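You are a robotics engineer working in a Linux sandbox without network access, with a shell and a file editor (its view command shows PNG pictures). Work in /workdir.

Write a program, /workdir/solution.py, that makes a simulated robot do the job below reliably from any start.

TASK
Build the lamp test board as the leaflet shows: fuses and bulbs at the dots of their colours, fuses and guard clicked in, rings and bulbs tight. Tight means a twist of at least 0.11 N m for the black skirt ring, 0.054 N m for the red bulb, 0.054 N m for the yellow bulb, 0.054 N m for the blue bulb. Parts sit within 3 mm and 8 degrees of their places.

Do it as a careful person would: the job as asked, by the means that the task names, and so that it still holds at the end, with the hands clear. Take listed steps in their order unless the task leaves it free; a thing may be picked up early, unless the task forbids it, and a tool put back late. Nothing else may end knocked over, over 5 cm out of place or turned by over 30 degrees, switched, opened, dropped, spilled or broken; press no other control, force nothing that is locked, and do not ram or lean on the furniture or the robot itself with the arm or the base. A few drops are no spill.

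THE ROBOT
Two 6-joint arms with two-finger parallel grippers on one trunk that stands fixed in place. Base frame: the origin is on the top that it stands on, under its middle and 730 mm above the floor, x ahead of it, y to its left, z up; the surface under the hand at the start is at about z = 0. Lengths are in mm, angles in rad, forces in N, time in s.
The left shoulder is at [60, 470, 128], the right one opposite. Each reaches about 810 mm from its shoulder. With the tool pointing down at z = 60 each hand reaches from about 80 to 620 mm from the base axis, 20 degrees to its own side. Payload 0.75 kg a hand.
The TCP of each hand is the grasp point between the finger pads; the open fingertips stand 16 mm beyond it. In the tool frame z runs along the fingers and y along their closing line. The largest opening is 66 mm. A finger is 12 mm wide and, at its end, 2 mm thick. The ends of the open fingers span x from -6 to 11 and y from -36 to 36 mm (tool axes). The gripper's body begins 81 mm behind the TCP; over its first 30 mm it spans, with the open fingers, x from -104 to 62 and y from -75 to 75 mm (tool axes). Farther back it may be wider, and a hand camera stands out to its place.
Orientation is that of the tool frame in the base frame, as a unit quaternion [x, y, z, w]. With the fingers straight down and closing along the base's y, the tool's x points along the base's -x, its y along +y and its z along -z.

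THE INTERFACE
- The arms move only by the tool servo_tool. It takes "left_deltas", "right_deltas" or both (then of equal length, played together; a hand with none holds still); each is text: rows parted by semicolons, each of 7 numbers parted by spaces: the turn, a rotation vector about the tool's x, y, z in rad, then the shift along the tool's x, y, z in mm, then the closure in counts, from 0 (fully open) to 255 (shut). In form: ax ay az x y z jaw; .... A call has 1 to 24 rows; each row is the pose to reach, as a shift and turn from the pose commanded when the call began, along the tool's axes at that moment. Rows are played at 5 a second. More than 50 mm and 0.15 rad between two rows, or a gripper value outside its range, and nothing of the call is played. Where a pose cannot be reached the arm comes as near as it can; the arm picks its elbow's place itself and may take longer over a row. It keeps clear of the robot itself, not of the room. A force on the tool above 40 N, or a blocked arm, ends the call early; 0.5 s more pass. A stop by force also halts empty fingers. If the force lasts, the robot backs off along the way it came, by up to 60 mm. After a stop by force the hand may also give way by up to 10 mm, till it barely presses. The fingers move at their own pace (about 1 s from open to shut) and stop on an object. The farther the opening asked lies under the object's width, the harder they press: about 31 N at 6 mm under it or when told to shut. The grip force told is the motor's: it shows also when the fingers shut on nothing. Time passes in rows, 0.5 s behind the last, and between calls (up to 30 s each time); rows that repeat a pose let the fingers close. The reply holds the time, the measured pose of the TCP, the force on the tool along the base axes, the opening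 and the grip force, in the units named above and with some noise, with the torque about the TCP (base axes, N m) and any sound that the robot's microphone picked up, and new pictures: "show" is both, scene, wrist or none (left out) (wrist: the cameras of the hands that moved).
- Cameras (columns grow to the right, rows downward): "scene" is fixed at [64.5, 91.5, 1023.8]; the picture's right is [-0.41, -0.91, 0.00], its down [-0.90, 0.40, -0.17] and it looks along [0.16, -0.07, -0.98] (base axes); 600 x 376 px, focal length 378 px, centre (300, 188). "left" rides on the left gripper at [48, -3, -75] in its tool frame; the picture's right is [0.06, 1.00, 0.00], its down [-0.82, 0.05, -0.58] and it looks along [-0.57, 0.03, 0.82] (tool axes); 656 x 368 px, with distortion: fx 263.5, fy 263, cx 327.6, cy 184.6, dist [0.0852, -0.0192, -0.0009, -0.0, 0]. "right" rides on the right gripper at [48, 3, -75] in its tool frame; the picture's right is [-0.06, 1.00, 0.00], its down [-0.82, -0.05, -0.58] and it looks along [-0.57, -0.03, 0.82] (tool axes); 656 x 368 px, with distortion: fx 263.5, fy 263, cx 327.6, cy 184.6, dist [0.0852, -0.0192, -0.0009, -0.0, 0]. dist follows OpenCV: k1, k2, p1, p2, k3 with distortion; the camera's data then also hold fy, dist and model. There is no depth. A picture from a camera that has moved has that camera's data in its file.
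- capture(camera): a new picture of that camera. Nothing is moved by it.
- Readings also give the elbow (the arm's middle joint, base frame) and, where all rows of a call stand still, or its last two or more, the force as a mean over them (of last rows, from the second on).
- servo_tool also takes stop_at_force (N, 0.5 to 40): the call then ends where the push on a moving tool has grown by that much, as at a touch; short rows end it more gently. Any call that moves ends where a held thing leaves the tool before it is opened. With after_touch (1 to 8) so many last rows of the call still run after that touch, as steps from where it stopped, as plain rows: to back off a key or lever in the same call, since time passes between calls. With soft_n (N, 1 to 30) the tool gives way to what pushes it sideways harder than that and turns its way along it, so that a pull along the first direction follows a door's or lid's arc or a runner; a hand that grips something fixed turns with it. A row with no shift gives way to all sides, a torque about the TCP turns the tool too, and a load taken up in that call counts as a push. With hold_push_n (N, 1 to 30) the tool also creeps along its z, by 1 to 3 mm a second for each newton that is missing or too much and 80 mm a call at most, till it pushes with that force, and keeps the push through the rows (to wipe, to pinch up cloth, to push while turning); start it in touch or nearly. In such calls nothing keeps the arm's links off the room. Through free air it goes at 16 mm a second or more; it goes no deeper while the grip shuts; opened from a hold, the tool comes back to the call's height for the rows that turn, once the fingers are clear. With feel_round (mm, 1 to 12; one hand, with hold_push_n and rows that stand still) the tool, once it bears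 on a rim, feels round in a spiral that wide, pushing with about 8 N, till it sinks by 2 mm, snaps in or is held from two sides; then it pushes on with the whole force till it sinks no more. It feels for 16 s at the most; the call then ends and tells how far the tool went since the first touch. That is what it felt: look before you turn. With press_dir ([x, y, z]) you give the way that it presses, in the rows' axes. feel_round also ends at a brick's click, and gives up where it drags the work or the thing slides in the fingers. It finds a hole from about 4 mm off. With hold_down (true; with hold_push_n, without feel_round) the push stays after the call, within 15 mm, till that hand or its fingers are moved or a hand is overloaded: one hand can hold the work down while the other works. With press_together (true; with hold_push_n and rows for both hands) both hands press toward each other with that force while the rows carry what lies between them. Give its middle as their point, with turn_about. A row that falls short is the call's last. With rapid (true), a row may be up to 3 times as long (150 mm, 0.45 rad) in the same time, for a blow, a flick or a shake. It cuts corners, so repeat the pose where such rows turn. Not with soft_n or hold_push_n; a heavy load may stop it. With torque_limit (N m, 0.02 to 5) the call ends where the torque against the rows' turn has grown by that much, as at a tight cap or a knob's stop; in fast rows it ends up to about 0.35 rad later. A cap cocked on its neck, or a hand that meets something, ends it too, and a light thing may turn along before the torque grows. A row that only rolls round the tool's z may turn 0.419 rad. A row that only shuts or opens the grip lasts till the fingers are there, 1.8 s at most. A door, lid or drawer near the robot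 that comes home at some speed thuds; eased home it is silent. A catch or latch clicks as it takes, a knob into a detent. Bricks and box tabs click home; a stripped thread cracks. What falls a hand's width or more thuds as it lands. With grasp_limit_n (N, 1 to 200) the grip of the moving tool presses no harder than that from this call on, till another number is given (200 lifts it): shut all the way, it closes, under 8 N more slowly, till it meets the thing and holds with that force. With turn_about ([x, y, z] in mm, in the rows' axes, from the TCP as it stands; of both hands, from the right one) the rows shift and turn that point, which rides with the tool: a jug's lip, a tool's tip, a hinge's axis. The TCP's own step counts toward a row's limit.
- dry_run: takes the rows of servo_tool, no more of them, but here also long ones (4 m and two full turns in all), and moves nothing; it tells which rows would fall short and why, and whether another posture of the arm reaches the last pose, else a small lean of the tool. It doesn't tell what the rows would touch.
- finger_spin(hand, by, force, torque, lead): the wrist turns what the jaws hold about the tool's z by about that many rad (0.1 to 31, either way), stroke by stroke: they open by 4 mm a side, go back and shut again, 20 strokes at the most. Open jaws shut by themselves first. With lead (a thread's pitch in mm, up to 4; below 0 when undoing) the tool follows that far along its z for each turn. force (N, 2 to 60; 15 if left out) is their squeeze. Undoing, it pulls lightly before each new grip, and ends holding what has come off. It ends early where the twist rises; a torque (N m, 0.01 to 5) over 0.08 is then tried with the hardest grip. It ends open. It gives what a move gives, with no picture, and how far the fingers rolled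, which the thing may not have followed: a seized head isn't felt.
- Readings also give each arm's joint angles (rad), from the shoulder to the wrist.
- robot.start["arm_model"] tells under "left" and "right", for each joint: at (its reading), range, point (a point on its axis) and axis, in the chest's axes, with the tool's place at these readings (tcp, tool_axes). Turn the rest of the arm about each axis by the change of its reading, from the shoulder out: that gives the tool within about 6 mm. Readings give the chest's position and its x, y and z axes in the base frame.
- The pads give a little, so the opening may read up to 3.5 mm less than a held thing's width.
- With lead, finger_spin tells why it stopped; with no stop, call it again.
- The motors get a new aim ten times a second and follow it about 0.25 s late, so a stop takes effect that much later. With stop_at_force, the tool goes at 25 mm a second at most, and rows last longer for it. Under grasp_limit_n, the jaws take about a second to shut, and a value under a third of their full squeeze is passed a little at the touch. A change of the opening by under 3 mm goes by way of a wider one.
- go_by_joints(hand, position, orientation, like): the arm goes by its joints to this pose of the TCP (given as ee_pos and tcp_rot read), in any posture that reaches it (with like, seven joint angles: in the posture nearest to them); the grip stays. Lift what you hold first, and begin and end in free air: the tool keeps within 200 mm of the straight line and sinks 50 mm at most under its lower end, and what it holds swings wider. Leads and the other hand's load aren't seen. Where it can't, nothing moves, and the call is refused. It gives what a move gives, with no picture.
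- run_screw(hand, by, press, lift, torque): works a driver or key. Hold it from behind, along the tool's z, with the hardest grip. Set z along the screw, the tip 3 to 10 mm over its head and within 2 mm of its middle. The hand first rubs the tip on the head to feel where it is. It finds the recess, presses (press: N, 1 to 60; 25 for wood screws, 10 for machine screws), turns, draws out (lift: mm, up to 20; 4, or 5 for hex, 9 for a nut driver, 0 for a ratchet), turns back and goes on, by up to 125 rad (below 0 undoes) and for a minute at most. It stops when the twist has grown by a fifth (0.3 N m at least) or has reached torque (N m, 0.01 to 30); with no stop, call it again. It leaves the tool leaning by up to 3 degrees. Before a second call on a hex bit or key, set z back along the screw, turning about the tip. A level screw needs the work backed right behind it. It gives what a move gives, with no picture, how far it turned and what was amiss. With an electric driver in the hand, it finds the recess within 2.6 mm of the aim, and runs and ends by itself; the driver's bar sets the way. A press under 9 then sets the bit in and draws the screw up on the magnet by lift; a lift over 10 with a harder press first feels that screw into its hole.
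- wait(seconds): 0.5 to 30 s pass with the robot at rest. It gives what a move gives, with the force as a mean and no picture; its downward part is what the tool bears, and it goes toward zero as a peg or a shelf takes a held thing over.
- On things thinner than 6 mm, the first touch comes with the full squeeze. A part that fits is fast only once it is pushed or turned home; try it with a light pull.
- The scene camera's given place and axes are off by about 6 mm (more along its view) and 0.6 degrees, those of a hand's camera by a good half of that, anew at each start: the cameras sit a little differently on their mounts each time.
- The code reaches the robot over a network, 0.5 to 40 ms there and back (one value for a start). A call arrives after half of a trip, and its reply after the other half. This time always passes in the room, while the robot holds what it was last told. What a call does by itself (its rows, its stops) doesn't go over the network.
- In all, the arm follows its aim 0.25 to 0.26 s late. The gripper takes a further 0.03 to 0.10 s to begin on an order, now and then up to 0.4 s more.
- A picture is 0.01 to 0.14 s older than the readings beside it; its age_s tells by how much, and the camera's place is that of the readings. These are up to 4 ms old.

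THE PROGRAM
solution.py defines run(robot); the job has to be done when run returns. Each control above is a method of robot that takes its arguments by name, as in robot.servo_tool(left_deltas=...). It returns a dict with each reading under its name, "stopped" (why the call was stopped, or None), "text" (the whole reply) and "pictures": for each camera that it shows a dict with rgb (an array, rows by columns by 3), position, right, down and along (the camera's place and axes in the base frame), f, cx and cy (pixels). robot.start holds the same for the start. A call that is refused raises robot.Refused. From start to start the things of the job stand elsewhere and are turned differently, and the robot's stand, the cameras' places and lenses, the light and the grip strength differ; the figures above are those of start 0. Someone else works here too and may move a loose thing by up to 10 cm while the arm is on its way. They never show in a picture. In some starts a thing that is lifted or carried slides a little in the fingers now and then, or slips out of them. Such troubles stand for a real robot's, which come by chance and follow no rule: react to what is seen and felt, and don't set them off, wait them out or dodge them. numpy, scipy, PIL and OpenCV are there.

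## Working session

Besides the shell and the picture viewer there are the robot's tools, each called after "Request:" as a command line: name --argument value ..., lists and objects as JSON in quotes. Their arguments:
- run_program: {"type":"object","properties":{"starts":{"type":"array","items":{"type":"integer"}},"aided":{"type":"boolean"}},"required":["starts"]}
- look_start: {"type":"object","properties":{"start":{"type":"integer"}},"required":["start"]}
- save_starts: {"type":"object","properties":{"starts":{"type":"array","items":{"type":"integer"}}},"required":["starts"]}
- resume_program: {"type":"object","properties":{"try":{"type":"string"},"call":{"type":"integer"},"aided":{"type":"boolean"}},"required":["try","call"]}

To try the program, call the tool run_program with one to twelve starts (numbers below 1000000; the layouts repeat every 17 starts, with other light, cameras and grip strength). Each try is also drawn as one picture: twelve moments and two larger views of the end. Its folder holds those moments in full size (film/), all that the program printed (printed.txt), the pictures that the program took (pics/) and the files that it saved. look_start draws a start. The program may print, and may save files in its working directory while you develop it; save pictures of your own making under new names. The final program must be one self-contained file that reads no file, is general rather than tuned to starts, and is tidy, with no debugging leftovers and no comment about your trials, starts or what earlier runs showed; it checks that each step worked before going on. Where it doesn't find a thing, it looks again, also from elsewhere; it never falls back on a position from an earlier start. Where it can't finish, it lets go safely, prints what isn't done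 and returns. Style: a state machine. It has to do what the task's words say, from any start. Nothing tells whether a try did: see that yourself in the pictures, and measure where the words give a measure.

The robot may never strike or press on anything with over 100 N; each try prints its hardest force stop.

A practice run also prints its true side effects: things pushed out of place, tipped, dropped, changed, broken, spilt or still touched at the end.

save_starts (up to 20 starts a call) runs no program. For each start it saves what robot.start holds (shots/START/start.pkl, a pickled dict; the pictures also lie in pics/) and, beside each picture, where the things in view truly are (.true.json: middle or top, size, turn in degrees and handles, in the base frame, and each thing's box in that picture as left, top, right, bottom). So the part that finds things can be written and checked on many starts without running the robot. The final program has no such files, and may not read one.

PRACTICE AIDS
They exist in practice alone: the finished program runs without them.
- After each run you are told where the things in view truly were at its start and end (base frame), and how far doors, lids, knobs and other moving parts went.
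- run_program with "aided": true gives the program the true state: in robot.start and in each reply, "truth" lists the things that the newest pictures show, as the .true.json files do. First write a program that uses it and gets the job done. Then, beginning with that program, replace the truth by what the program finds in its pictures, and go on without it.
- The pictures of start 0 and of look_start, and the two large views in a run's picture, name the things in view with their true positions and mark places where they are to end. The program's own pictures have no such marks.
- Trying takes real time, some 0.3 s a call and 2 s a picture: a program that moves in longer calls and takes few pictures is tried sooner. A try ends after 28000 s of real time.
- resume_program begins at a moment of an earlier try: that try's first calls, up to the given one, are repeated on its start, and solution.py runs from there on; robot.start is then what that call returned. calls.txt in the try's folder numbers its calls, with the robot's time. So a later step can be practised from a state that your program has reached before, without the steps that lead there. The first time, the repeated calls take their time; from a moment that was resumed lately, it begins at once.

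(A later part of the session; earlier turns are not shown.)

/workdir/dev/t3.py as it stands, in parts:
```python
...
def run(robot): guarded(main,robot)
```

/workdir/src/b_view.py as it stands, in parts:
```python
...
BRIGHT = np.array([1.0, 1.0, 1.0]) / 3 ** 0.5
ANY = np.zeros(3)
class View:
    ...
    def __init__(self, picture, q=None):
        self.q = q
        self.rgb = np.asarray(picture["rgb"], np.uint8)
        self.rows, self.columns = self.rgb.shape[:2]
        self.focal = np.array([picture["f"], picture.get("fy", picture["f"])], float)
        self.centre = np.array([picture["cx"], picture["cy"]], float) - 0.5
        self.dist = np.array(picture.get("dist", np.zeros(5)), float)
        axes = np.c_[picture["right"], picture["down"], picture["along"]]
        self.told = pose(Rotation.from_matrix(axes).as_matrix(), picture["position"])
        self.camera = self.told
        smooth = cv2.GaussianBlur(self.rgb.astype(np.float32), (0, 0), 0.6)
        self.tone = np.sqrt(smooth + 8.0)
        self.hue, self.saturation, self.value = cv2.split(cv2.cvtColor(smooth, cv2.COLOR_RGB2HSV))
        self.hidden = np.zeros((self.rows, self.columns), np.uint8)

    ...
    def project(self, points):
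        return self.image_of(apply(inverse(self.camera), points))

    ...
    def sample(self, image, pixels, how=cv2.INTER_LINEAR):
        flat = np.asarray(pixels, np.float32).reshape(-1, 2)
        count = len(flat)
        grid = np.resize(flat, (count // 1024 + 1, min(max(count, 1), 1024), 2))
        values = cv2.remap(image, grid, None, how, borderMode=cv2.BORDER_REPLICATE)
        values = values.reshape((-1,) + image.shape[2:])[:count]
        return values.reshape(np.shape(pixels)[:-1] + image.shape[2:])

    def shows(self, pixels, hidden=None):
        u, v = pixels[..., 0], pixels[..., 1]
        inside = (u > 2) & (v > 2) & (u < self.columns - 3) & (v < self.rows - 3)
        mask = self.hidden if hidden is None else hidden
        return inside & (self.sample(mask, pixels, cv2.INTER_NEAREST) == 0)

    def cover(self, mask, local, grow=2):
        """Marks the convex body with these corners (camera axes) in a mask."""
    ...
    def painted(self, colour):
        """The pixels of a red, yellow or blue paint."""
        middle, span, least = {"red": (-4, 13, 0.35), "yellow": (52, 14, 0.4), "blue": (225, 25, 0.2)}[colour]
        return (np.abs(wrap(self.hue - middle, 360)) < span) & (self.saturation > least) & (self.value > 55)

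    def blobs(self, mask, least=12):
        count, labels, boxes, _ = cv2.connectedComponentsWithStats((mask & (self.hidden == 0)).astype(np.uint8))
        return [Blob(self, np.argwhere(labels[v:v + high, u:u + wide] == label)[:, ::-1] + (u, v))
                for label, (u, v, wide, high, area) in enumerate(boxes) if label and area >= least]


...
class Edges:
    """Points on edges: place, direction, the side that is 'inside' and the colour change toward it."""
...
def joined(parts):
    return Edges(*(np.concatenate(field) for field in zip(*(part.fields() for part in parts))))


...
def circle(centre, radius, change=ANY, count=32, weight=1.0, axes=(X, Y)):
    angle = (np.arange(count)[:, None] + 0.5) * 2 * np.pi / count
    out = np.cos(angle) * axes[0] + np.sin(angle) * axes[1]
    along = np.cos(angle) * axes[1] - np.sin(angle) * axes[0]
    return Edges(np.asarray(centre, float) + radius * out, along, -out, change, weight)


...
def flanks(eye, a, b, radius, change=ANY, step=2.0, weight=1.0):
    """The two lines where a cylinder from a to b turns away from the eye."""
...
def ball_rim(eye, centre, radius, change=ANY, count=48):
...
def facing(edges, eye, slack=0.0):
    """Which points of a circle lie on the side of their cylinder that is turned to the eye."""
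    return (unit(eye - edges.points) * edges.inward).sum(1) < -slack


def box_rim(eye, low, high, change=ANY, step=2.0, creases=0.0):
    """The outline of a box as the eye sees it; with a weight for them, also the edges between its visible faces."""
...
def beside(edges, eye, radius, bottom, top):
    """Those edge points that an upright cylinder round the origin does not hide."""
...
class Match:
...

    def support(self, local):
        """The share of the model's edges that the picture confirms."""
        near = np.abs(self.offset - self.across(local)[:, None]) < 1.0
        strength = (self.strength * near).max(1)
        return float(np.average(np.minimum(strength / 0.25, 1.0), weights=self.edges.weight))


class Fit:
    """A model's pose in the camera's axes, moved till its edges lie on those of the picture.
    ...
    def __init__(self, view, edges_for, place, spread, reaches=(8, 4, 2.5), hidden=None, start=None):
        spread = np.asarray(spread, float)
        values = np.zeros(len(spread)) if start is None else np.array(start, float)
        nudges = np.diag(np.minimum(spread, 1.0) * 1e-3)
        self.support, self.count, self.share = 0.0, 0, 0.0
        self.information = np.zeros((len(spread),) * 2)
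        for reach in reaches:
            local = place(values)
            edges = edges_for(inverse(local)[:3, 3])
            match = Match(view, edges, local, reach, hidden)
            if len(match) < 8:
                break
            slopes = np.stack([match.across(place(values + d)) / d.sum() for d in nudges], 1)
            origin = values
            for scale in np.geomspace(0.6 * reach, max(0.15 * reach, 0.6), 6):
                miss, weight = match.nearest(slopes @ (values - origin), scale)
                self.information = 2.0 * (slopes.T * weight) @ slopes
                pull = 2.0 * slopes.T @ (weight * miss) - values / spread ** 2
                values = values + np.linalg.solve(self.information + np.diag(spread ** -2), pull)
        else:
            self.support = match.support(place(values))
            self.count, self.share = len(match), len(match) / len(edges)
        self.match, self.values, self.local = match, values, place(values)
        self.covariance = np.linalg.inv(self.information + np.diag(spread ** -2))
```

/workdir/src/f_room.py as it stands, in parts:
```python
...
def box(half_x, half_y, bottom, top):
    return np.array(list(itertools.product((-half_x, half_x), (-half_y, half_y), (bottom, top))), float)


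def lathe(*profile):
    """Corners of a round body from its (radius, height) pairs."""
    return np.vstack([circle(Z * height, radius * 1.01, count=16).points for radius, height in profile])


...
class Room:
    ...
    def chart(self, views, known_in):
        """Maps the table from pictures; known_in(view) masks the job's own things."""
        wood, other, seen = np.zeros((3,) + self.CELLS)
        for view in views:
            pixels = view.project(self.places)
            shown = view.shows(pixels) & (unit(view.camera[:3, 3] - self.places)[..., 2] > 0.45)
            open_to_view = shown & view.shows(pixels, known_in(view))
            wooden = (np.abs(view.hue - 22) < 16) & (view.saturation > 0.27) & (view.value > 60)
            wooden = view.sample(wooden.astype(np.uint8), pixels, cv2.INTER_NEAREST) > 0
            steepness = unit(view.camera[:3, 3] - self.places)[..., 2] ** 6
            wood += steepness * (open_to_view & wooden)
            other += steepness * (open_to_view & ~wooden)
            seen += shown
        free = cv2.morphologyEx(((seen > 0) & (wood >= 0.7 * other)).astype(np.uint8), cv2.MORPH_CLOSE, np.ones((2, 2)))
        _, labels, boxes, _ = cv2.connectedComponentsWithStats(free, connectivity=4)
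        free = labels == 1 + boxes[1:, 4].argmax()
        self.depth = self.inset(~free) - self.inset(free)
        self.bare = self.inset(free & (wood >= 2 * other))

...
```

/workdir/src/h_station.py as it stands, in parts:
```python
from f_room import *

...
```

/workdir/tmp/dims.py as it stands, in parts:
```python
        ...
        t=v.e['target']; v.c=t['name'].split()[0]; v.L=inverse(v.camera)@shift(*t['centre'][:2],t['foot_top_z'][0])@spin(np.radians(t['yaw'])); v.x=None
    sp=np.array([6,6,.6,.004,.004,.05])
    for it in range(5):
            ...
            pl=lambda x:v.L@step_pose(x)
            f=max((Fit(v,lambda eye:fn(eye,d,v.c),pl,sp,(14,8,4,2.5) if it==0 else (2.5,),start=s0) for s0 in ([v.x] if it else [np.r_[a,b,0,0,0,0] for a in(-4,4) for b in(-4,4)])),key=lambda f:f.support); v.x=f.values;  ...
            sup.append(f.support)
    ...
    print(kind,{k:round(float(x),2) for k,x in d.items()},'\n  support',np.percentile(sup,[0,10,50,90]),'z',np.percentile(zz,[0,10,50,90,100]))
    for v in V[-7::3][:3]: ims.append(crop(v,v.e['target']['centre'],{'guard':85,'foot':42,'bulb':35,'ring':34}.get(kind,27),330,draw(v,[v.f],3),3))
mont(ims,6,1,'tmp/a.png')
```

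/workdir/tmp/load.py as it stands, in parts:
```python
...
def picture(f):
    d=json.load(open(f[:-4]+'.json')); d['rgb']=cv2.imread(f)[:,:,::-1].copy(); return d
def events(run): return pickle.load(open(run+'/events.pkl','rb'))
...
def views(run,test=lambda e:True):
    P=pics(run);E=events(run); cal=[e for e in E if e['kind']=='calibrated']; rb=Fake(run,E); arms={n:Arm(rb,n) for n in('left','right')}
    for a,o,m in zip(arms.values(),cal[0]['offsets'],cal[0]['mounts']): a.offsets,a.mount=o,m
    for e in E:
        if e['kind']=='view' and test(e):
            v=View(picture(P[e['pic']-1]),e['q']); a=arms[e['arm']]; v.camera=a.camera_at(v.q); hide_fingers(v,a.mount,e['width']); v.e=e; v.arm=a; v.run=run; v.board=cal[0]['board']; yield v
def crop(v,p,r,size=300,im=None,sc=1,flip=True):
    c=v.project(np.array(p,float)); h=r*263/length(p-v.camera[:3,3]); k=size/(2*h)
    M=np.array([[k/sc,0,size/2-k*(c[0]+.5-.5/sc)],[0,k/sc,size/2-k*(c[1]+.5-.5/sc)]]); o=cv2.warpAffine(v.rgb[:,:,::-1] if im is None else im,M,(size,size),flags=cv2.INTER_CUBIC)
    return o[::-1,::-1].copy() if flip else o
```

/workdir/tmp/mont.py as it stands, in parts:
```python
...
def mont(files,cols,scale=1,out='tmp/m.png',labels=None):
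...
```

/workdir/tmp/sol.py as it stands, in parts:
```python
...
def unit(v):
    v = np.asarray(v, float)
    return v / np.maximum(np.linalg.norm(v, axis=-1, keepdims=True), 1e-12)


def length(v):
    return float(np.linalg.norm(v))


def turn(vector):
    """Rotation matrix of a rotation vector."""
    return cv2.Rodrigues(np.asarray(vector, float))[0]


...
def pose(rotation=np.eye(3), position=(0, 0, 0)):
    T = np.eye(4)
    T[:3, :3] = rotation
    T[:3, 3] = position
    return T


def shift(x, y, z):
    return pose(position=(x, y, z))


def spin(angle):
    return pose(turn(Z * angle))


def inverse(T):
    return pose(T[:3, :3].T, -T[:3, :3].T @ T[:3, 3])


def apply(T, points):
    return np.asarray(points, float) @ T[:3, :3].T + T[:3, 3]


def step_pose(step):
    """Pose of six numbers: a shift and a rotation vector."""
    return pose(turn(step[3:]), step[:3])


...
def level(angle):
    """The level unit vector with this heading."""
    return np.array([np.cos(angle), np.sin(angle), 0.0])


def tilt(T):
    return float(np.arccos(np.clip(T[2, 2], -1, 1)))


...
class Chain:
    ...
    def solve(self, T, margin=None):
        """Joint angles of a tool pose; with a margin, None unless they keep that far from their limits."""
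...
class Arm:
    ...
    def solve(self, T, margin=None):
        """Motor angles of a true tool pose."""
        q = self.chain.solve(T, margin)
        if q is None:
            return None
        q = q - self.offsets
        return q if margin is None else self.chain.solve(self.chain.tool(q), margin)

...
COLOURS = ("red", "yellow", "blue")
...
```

View /workdir/tmp/a.png

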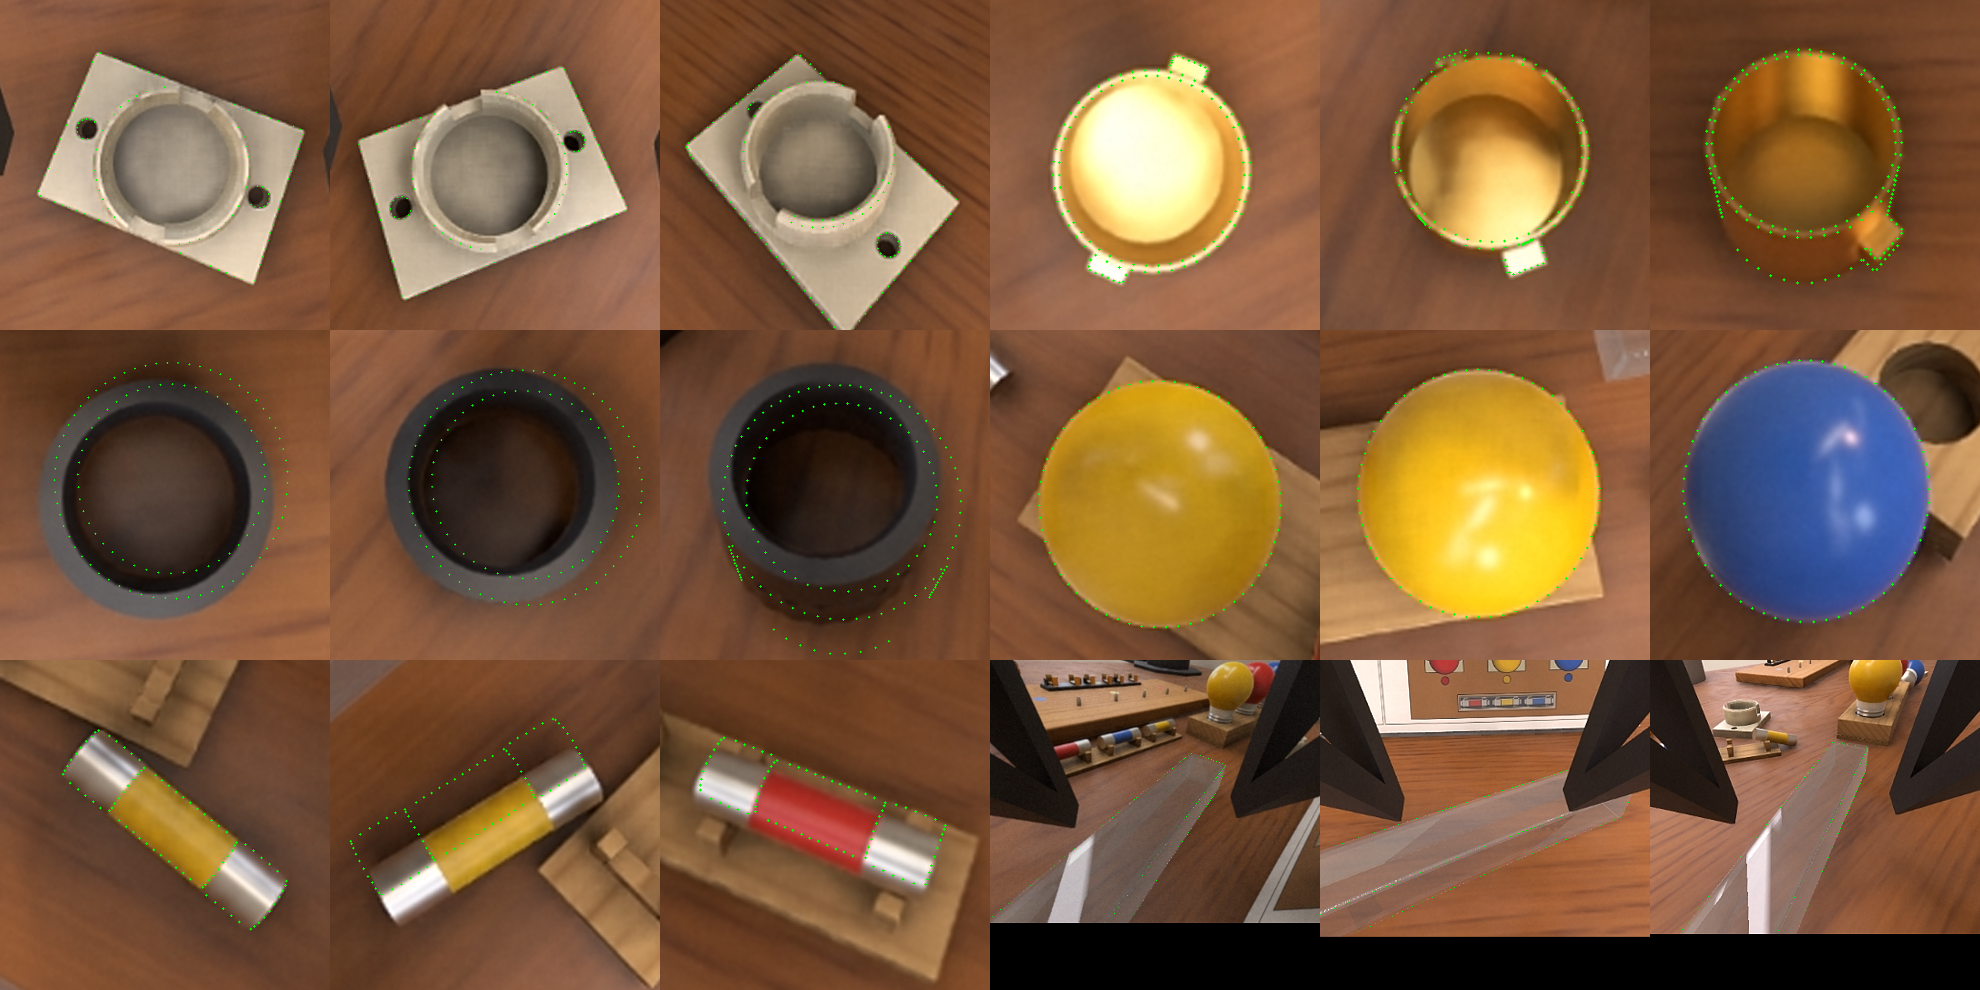

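```bash
cd /workdir && python3 - <<'E'
s=open('src/b_view.py').read()
s=s.replace('''    def support(self, local):''','''    def best_slide(self, reach):
        """How far each point goes across its edge when the whole model slides to where it meets the most steps."""
        merit = self.strength ** 2 / (self.strength ** 2 + 0.3 ** 2) * self.edges.weight[:, None]
        merit = np.max([np.roll(merit, k, 1) * (1 - (k / 4.5) ** 2) for k in range(-3, 4)], 0)
        slides = np.array(list(itertools.product(np.arange(-reach, reach + 0.1), repeat=2)))
        slides = slides[np.hypot(*slides.T) <= reach]
        across = slides @ self.normal.T
        columns = np.clip(((across + reach) / self.STEP + 1).astype(int), 0, merit.shape[1] - 1)
        return across[merit[np.arange(len(merit)), columns].sum(1).argmax()]

    def support(self, local):''')
s=s.replace('''            for scale in np.geomspace(0.6 * reach, max(0.15 * reach, 0.6), 6):
''','''            if reach > 4:
                weighted = 0.3 * slopes.T * match.edges.weight
                values = values + np.linalg.solve(weighted @ slopes + np.diag(spread ** -2),
                                                  weighted @ match.best_slide(reach))
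            for scale in np.geomspace(min(0.6 * reach, 2 + 0.1 * reach), np.clip(0.15 * reach, 0.6, 1.5), 6):
''')
open('src/b_view.py','w').write(s)
s=open('tmp/dims.py').read()
s=s.replace("[np.r_[a,b,0,0,0,0] for a in(-4,4) for b in(-4,4)]","[None]").replace("sp=np.array([6,6,.6,","sp=np.array([6,6,1.2,").replace("(14,8,4,2.5)","(20,8,4,2.5)")
s=s.replace("    for v in V[-7::3]","""    ALL+=[(v.run[-2:],v.arm.name,kind,length((v.e['tool'][:3,3]-200*v.e['tool'][:3,2]-v.arm.chain.shoulder)[:2]),v.x[2],v.q,v.f.local,v.e['target']) for v in V if v.f.support>.75]
    for v in V[-7::3]""").replace("ims=[]","ims=[];ALL=[]")
s+='''
for key in sorted({a[:2] for a in ALL}):
    A=sorted([a for a in ALL if a[:2]==key],key=lambda a:a[3]); print(key,' '.join(f'{a[2][:2]}{a[3]:.0f}:{a[4]:.1f}' for a in A[::2]))
'''
open('tmp/dims.py','w').write(s)
E
rm -f tmp/a.png; python3 tmp/dims.py foot shell ring bulb fuse guard
```

```text
foot {'hx': 28.85, 'hy': 19.82, 'z0': -0.13, 't': 7.47, 'px': 23.43, 'pr': 2.61, 'top': 23.49, 'ro': 17.18, 'zi': 23.28, 'ri': 15.72} 
  support [0.11 0.69 0.91 0.97] z [-1.71 -1.08 -0.21  1.19  1.42]
shell {'z0': 0.69, 'rb': 14.31, 'lx': 2.91, 'l0': 11.03, 'l1': 14.7, 'ly': 17.78, 'top': 24.59, 'ro': 14.19, 'ri': 13.3, 'r': 14.2} 
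  support [0.   0.76 0.85 0.94] z [-1.3  -0.88  0.26  0.69  1.13]
ring {'z0': 2.72, 'rb': 21.96, 'top': 27.35, 'ro': 20.89, 'rn': 20.89, 'ri': 16.8, 'r': 21.32} 
  support [0.74 0.79 0.85 0.9 ] z [-1.   -0.76 -0.19  0.92  1.21]
bulb {'zc': 50.54, 'r': 22.24} 
  support [0.86 0.92 0.98 1.  ] z [-1.15 -0.52  0.08  0.55  0.68]
fuse {'r': 4.69, 'b': 9.3, 'rc': 4.95, 'e': 18.83, 're': 4.87, 'z': 5.35} 
  support [0.73 0.84 0.9  0.96] z [-1.2  -0.9  -0.39  1.21  1.54]
guard {'hx': 77.16, 'hy': 12.97, 'z0': -0.04, 't': 20.61} 
  support [0.68 0.87 0.93 0.97] z [-0.65 -0.39 -0.02  0.34  0.76]
('13', 'left') fo231:1.4 fo251:0.8 fo281:1.4 fo317:-1.7 bu403:0.2 bu451:-0.1 bu459:0.3 bu500:-0.2 fu509:-0.9 fu516:-0.8 fu575:-0.9
('13', 'right') sh217:0.2 sh238:0.0 ri259:0.2 ri262:-0.2 ri267:0.2 ri274:-0.0 ri284:-0.2 sh358:-0.4 fu416:0.4
('t3', 'left') fo224:0.3 fo283:0.2 sh403:-1.2
('t4', 'left') fo315:-0.6 fo357:-1.0 fo370:-1.1 fo405:-0.2 fo444:-0.8 sh470:0.5 bu478:-0.2 fu503:-0.3 bu521:0.2 bu528:0.6 fu540:-0.5 fu549:-0.2 fu560:-1.0 fo566:-1.0
('t4', 'right') ri306:-1.0 ri335:-0.9 ri377:-0.7 ri414:-0.6 fu535:0.4 gu555:0.3 gu569:-0.1
('t7', 'left') fo293:-1.0 fo306:-0.5 fo343:-0.7 bu487:-1.1
('t7', 'right') ri254:0.9 ri296:1.2 ri308:1.2 sh334:0.7 ri345:0.8 sh377:0.4 fu377:1.3 sh384:-0.5 fu387:1.5 sh391:0.5 fu427:1.1 ri467:-0.3 gu515:-0.2 gu523:-0.1 gu565:-0.6
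('t8', 'left') fo274:0.3 fo318:0.4 fo329:1.1 fo366:0.8 bu370:0.1 bu383:0.7 bu423:-1.1 bu475:0.7
('t8', 'right') sh196:0.5 sh234:0.4 ri254:-0.1 ri296:-0.0 ri309:-0.4 ri319:-0.8 ri346:-0.7 fu376:-0.9 fu420:-0.3 fu432:-0.8 fu469:-0.6
```

```bash
cd /workdir && cat > src/g_parts.py <<'E'
from f_room import *

# ---------------------------------------------------------------- the parts


class Kind:
    """A sort of part: its shape, its looks, how it is gripped and where it belongs. Its z is up once it is fitted."""

    period = np.pi  # it looks the same when turned by this much about z; None if it is round
    rests = ((np.eye(4), 1),)  # how it may lie on the table, and at how many headings to try each
    spread = np.array([5, 5, 1.2, 0.008, 0.008, 0.3])  # how far its pose may be from such a guess

    def outlines(self, view, local):
        """Masks of the part's tell-tale patch in a picture, and of a band round it."""
        inner, outer = np.zeros((2, view.rows, view.columns), np.uint8)
        corners = apply(local, self.patch)
        view.cover(inner, corners, 0)
        view.cover(outer, corners, 2 + int(1000 / length(corners.mean(0))))
        return inner > 0, outer > inner

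    def fit(self, view, guess, spread=None, reaches=(8, 4, 2.5), hidden=None, axes=np.eye(3)):
        """Fits the part near a pose; the fit's score tells from 0 to 1 how well the picture bears it out."""
        pivot = pose(axes, apply(guess, self.middle))
        local, back = inverse(view.camera) @ pivot, inverse(pivot) @ guess
        hidden = view.hidden if hidden is None else hidden
        fit = Fit(view, self.edges, lambda values: local @ step_pose(values) @ back,
                  self.spread if spread is None else spread, reaches, hidden)
        fit.pose, fit.score = view.camera @ fit.local, 0.0
        if fit.support > 0.3:
            cue = self.cue_in(view)
            inner, outer = (cue[mask & (hidden == 0)] for mask in self.outlines(view, fit.local))
            contrast = inner.sum() / max(len(inner), 1) - 0.5 * outer.sum() / max(len(outer), 1)
            fit.score = fit.support * float(np.clip(contrast / self.contrast, 0, 1))
        return fit

    def cue_in(self, view):
        if self.name not in view.cues:
            view.cues[self.name] = self.cue(view)
        return view.cues[self.name]

    def spots(self, view, rest, hidden):
        """Places, with a heading, where a picture shows a patch of the part's colour and size."""
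        cell, height, eye = self.half[1] / 4, apply(rest, self.middle)[2], view.camera[:3, 3]
        steps = np.arange(-1.6, 1.6, cell / (eye[2] - height)) * (eye[2] - height)
        places = np.stack(np.meshgrid(eye[0] + steps, eye[1] + steps, [height], indexing="ij"), -1)[:, :, 0]
        pixels = view.project(places)
        shown = view.shows(pixels, hidden).astype(np.float32)
        cue = shown * view.sample(self.cue_in(view).astype(np.float32), pixels)
        steps = np.arange(-1, 1.001, 1 / (self.half[0] // cell + 6)) * (self.half[0] // cell + 6) * cell
        offsets = np.stack(np.meshgrid(steps, steps, [0], indexing="ij"), -1)[:, :, 0]
        headings, scores = np.arange(0, np.pi, np.pi / 24 if self.half[0] > self.half[1] else np.pi), []
        for angle in headings:
            along, across = np.abs(offsets @ level(angle)), offsets @ level(angle + np.pi / 2)
            radius = np.hypot(np.maximum(along - self.half[0] + self.half[1], 0), across) / self.half[1]
            inner, outer = ((mask / mask.sum()).astype(np.float32) for mask in (radius < 1, abs(radius - 2) < 0.35))
            scores.append(cv2.filter2D(cue, -1, inner) / np.maximum(cv2.filter2D(shown, -1, inner), 0.8)
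                          - cv2.filter2D(cue, -1, outer) / np.maximum(cv2.filter2D(shown, -1, outer), 0.1))
        score = np.max(scores, 0)
        peaks = np.argwhere((score > 0.3) & (score == cv2.dilate(score, np.ones((11, 11)))))
        found = []
        for i, j in sorted(peaks, key=lambda peak: -score[tuple(peak)]):
            if len(found) < 8 and all(length(places[i, j] - other) > self.half[0] for other, _ in found):
                found.append((places[i, j], headings[np.argmax([layer[i, j] for layer in scores])]))
        return found

    def fit_any_way(self, view, rest, place, angle, tries, hidden=None):
        """The best of the fits that begin at several headings."""
        span = self.period if self.period and tilt(rest) < 0.1 else 2 * np.pi
        centred = shift(*-apply(rest, self.middle)) @ rest
        reach = np.clip(round(130 * self.half[1] / length(place - view.camera[:3, 3])), 6, 20)
        return max((self.fit(view, shift(*place) @ spin(angle + span * k / tries) @ centred, None, (reach, 4, 2.5), hidden)
                    for k in range(tries)), key=lambda fit: fit.score)

    def seek(self, view, hidden):
        """Fits of all that looks like this part in a picture."""
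        fits = [self.fit_any_way(view, rest, place, angle, tries, hidden)
                for rest, tries in self.rests for place, angle in self.spots(view, rest, hidden)]
        return [fit for fit in fits if fit.score > 0.5 and fit.share > 0.5]


class Fuse(Kind):
    middle, half, contrast = 0 * Z, (7, 7), 0.65
    corners = lathe((5.1, -19), (5.1, 19))[:, ::-1]
    patch = lathe((4.6, -9), (4.6, 9))[:, ::-1]
    rests = ((shift(0, 0, 11), 6),)
    spread = np.array([5, 5, 5, 0.1, 0.1, 0.3])

    def __init__(self, colour):
        self.colour, self.name = colour, f"{colour} fuse"

    def cue(self, view):
        return view.painted(self.colour)

    def edges(self, eye):
        paint = {"red": unit([1, -0.8, -0.3]), "yellow": unit([0.4, 0.6, -1]), "blue": unit([-1, 0, 1])}[self.colour]
        edges = [flanks(eye, -8 * X, 8 * X, 4.7, paint, 1.5)]
        for end in (-1, 1):
            band, cap = (circle(end * x * X, radius, count=24, axes=(Y, Z)) for x, radius in ((9.3, 4.7), (18.85, 4.9)))
            band = band[facing(band, eye, 0.2)]
            edges += [Edges(band.points, band.along, -end * X, paint), cap[facing(cap, eye, 0.2) | (eye[0] * end > 25)],
                      flanks(eye, end * 10 * X, end * 18 * X, 4.97, ANY, 1.5)]
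        return joined(edges)


class Guard(Kind):
    name = "clear guard"
    middle, half, contrast = 11 * Z, (77, 14), 0.5
    corners = patch = box(77, 13, 0, 21.5)

    def cue(self, view):
        warmth = (view.tone[..., 1] ** 2 - view.tone[..., 2] ** 2) / (view.value + 10)
        wooden = (view.wooden() & (view.hidden == 0)).astype(np.float32)
        usual = cv2.blur(warmth * wooden, (161, 161)) / (cv2.blur(wooden, (161, 161)) + 1e-3)
        return (cv2.blur(warmth, (3, 3)) < 0.75 * usual) & (view.saturation > 0.17) & (np.abs(view.hue - 20) < 20)

    def edges(self, eye):
        return box_rim(eye, (-77, -13, 0), (77, 13, 20.7), unit([-0.2, -0.6, 1]), 2.0, 0.4)


class Foot(Kind):
    name = "cream foot"
    middle, half, contrast = 10 * Z, (22, 22), 0.65
    corners = patch = np.vstack([box(29, 20, 0, 7.5), lathe((17.8, 23.8))])
    rests = ((np.eye(4), 8),)

    def cue(self, view):
        return (view.saturation < 0.33) & (view.value > 85) & ((np.abs(view.hue - 50) < 26) | (view.value > 240))

    def edges(self, eye):
        plate = joined([box_rim(eye, (-28.87, -19.83, 0), (28.87, 19.83, 7.5), unit([0, 0.5, 1]))]
                       + [circle((x, 0, 7.5), 2.6, -BRIGHT, 14) for x in (-23.45, 23.45)])
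        outer, inner = circle(Z * 23.5, 17.2, ANY, 48, 0.6), circle(Z * 23.3, 15.7, -BRIGHT, 48)
        collar = joined([outer, inner[facing(inner, eye)]])
        return joined([beside(plate, eye, 19, 0, 24), collar[np.abs(collar.points[:, 0]) > 6.5]])


class Shell(Kind):
    name = "brass shell"
    middle, half, contrast = 16 * Z, (14, 14), 0.6
    patch = lathe((14.2, 0), (14.2, 25))
    corners = np.vstack([patch, box(3, 17.7, 10, 15)])
    rests = ((np.eye(4), 6),)

    def cue(self, view):
        golden = (np.abs(view.hue - 47) < 17) & ((view.saturation > 0.35) | (view.value > 240))
        return golden | ((np.abs(view.hue - 30) < 14) & (view.saturation > 0.73))

    def edges(self, eye):
        foot = circle(Z * 0.8, 14.3, ANY, 40, 0.6)
        lugs = joined([box_rim(eye, (-2.9, low, 10), (2.9, high, 15), ANY, 1.0, 1.0)
                       for low, high in ((14, 17.7), (-17.7, -14))])
        return joined([circle(Z * 24.8, 14.2, ANY, 48), circle(Z * 24.8, 13.3, ANY, 48, 0.6),
                       flanks(eye, 2 * Z, 24 * Z, 14.2, weight=0.6), foot[facing(foot, eye, 0.1)],
                       beside(lugs, eye, 14.8, 0, 25)])


class Ring(Kind):
    name, period = "black ring", None
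    middle, half, contrast = 16 * Z, (20, 20), 0.5
    corners = patch = lathe((22, 0), (21.2, 27))

    def cue(self, view):
        return (view.saturation * view.value < 32) & (view.value < 135)

    def edges(self, eye):
        foot, far, near = (circle(Z * 2.5, 21.9, -BRIGHT, 48), circle(Z * 27.2, 20.9, -unit([1, 0.2, -0.3]), 64),
                           circle(Z * 27.2, 20.9, ANY, 64))
        return joined([far[~facing(far, eye)], near[facing(near, eye)], circle(Z * 27.2, 16.8, ANY, 48),
                       flanks(eye, 2 * Z, 26 * Z, 21.3, -BRIGHT, weight=0.6), foot[facing(foot, eye, 0.1)]])


class Bulb(Kind):
    period = None
    middle, half, contrast = 50.5 * Z, (20, 20), 0.75
    patch = lathe(*((22.3 * np.cos(angle), 50.5 + 22.3 * np.sin(angle)) for angle in np.linspace(-1.3, 1.3, 7)))
    corners = np.vstack([patch, lathe((8, 0), (13.3, 6))])
    rests = ((shift(0, 0, 3), 1), (shift(0, 0, 12) @ pose(turn(Y * np.radians(78))), 12))
    spread = np.array([5, 5, 4, 0.02, 0.02, 0.3])

    def __init__(self, colour):
        self.colour, self.name = colour, f"{colour} bulb"

    def cue(self, view):
        return view.painted(self.colour)

    def edges(self, eye):
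        ball, band = ball_rim(eye, self.middle, 22.25, ANY, 64), circle(Z * 28, 14.3, ANY, 40)
        neck = joined([band[facing(band, eye, 0.15)], flanks(eye, 22 * Z, 28 * Z, 14.1, ANY, 1.0),
                       flanks(eye, 7 * Z, 21 * Z, 12.9, ANY, 2.0, 0.5)])
        sight = unit(eye - neck.points)
        clear = np.linalg.norm(np.cross(self.middle - neck.points, sight), axis=1) > 23.5
        return joined([ball[ball.points[:, 2] > 40], neck[clear]])
E
python3 - <<'E'
s=open('src/b_view.py').read()
s=s.replace('''        self.q = q
''','''        self.q, self.cues = q, {}
''')
s=s.replace('''    def blobs(self''','''    def wooden(self):
        return (np.abs(self.hue - 22) < 16) & (self.saturation > 0.27) & (self.value > 60)

    def blobs(self''')
open('src/b_view.py','w').write(s)
s=open('src/f_room.py').read()
s=s.replace('''            wooden = (np.abs(view.hue - 22) < 16) & (view.saturation > 0.27) & (view.value > 60)
            wooden = view.sample(wooden.astype''','''            wooden = view.sample(view.wooden().astype''')
open('src/f_room.py','w').write(s)
s=open('src/h_station.py').read().replace('from f_room','from g_parts'); open('src/h_station.py','w').write(s)
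E
cat >> tmp/load.py <<'E'
def kinds(): return [Fuse(c) for c in COLOURS]+[Guard(),Foot(),Shell(),Ring()]+[Bulb(c) for c in COLOURS]
def same(k,t): return t['name'].split()[-1]==k.name.split()[-1] and t['name'].split()[0]==k.name.split()[0]
def tmid(t):
    c=np.array(t['centre'])
    if t['name'].endswith('bulb'): c=c+14*Z if t['tilt']<30 else c+14*level(np.radians(t['yaw']+90))
    return c
def alltruth(E,upto=10**9):
    T=[]
    for e in E:
        if e['n']>upto: break
        for t in e.get('truth') or []:
            if not any(u['name']==t['name'] and length(np.subtract(u['centre'],t['centre']))<10 for u in T): T.append(t)
    return T
E
cat > tmp/det.py <<'E'
from load import *
import time
K=kinds(); R={k.name:([],[],[0]) for k in K}; bad=[]
for run in sorted(glob.glob(sys.argv[1])):
    V=list(views(run,lambda e:'target' not in e))[:10]; T=alltruth(events(run),60); t0=time.time()
    for v in V:
        hid=v.hidden.copy(); v.cover(hid,apply(inverse(v.camera)@v.board,box(150,65,17,18)),0)
        for k in K:
            t1=time.time(); F=k.seek(v,hid); R[k.name][2][0]+=time.time()-t1; Tk=[t for t in T if same(k,t)]
            for t in Tk:
                p=tmid(t); px=v.project(p+np.array([[0,0,0],[1,0,0],[-1,0,0],[0,1,0],[0,-1,0]])*k.half[1]*1.2)
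                if v.shows(px).all() and unit(v.camera[:3,3]-p)[2]>.6:
                    sc=max([f.score for f in F if length((apply(f.pose,k.middle)-p)[:2])<22],default=0); R[k.name][0].append(sc)
                    if sc<.65: bad.append((crop(v,p,k.half[0]+25,150),f'{k.name.split()[1]} {sc:.2f}'))
            if Tk: R[k.name][1].extend(f.score for f in F if min(length((apply(f.pose,k.middle)-tmid(t))[:2]) for t in Tk)>=22)
for n,(a,b,t) in R.items(): print(n,len(a),np.percentile(a or [0],[0,10,25,50,90]),'false',len(b),np.sort(b)[::-1][:6],round(t[0],1))
mont([b[0] for b in bad[:48]],12,1,'tmp/a.png',[b[1] for b in bad[:48]])
E
rm -f tmp/a.png; python3 tmp/det.py 'runs/008_*'
```

```text
red fuse 20 [0.6  0.73 0.76 0.84 0.92] false 71 [0.81 0.75 0.67 0.66 0.66 0.66] 12.9
yellow fuse 20 [0.   0.65 0.7  0.81 0.87] false 20 [0.66 0.61 0.61 0.6  0.59 0.58] 10.0
blue fuse 21 [0.51 0.73 0.77 0.88 0.94] false 47 [0.8  0.73 0.68 0.66 0.65 0.63] 12.1
clear guard 10 [0.91 0.92 0.95 0.98 0.99] false 1 [0.52] 34.6
cream foot 41 [0.   0.76 0.83 0.9  0.96] false 6 [0.56 0.56 0.55 0.53 0.53 0.51] 18.6
brass shell 55 [0.74 0.81 0.85 0.9  0.96] false 55 [0.8  0.75 0.73 0.72 0.67 0.67] 23.0
black ring 49 [0.72 0.84 0.9  0.93 0.99] false 5 [0.64 0.61 0.57 0.56 0.53] 2.4
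red bulb 11 [0.66 0.87 0.93 0.96 1.  ] false 8 [0.78 0.77 0.74 0.73 0.72 0.72] 6.1
yellow bulb 10 [0.79 0.83 0.84 0.92 1.  ] false 11 [0.86 0.77 0.77 0.76 0.75 0.74] 4.0
blue bulb 12 [0.72 0.73 0.77 0.89 0.98] false 8 [0.85 0.77 0.73 0.67 0.62 0.61] 6.0
```

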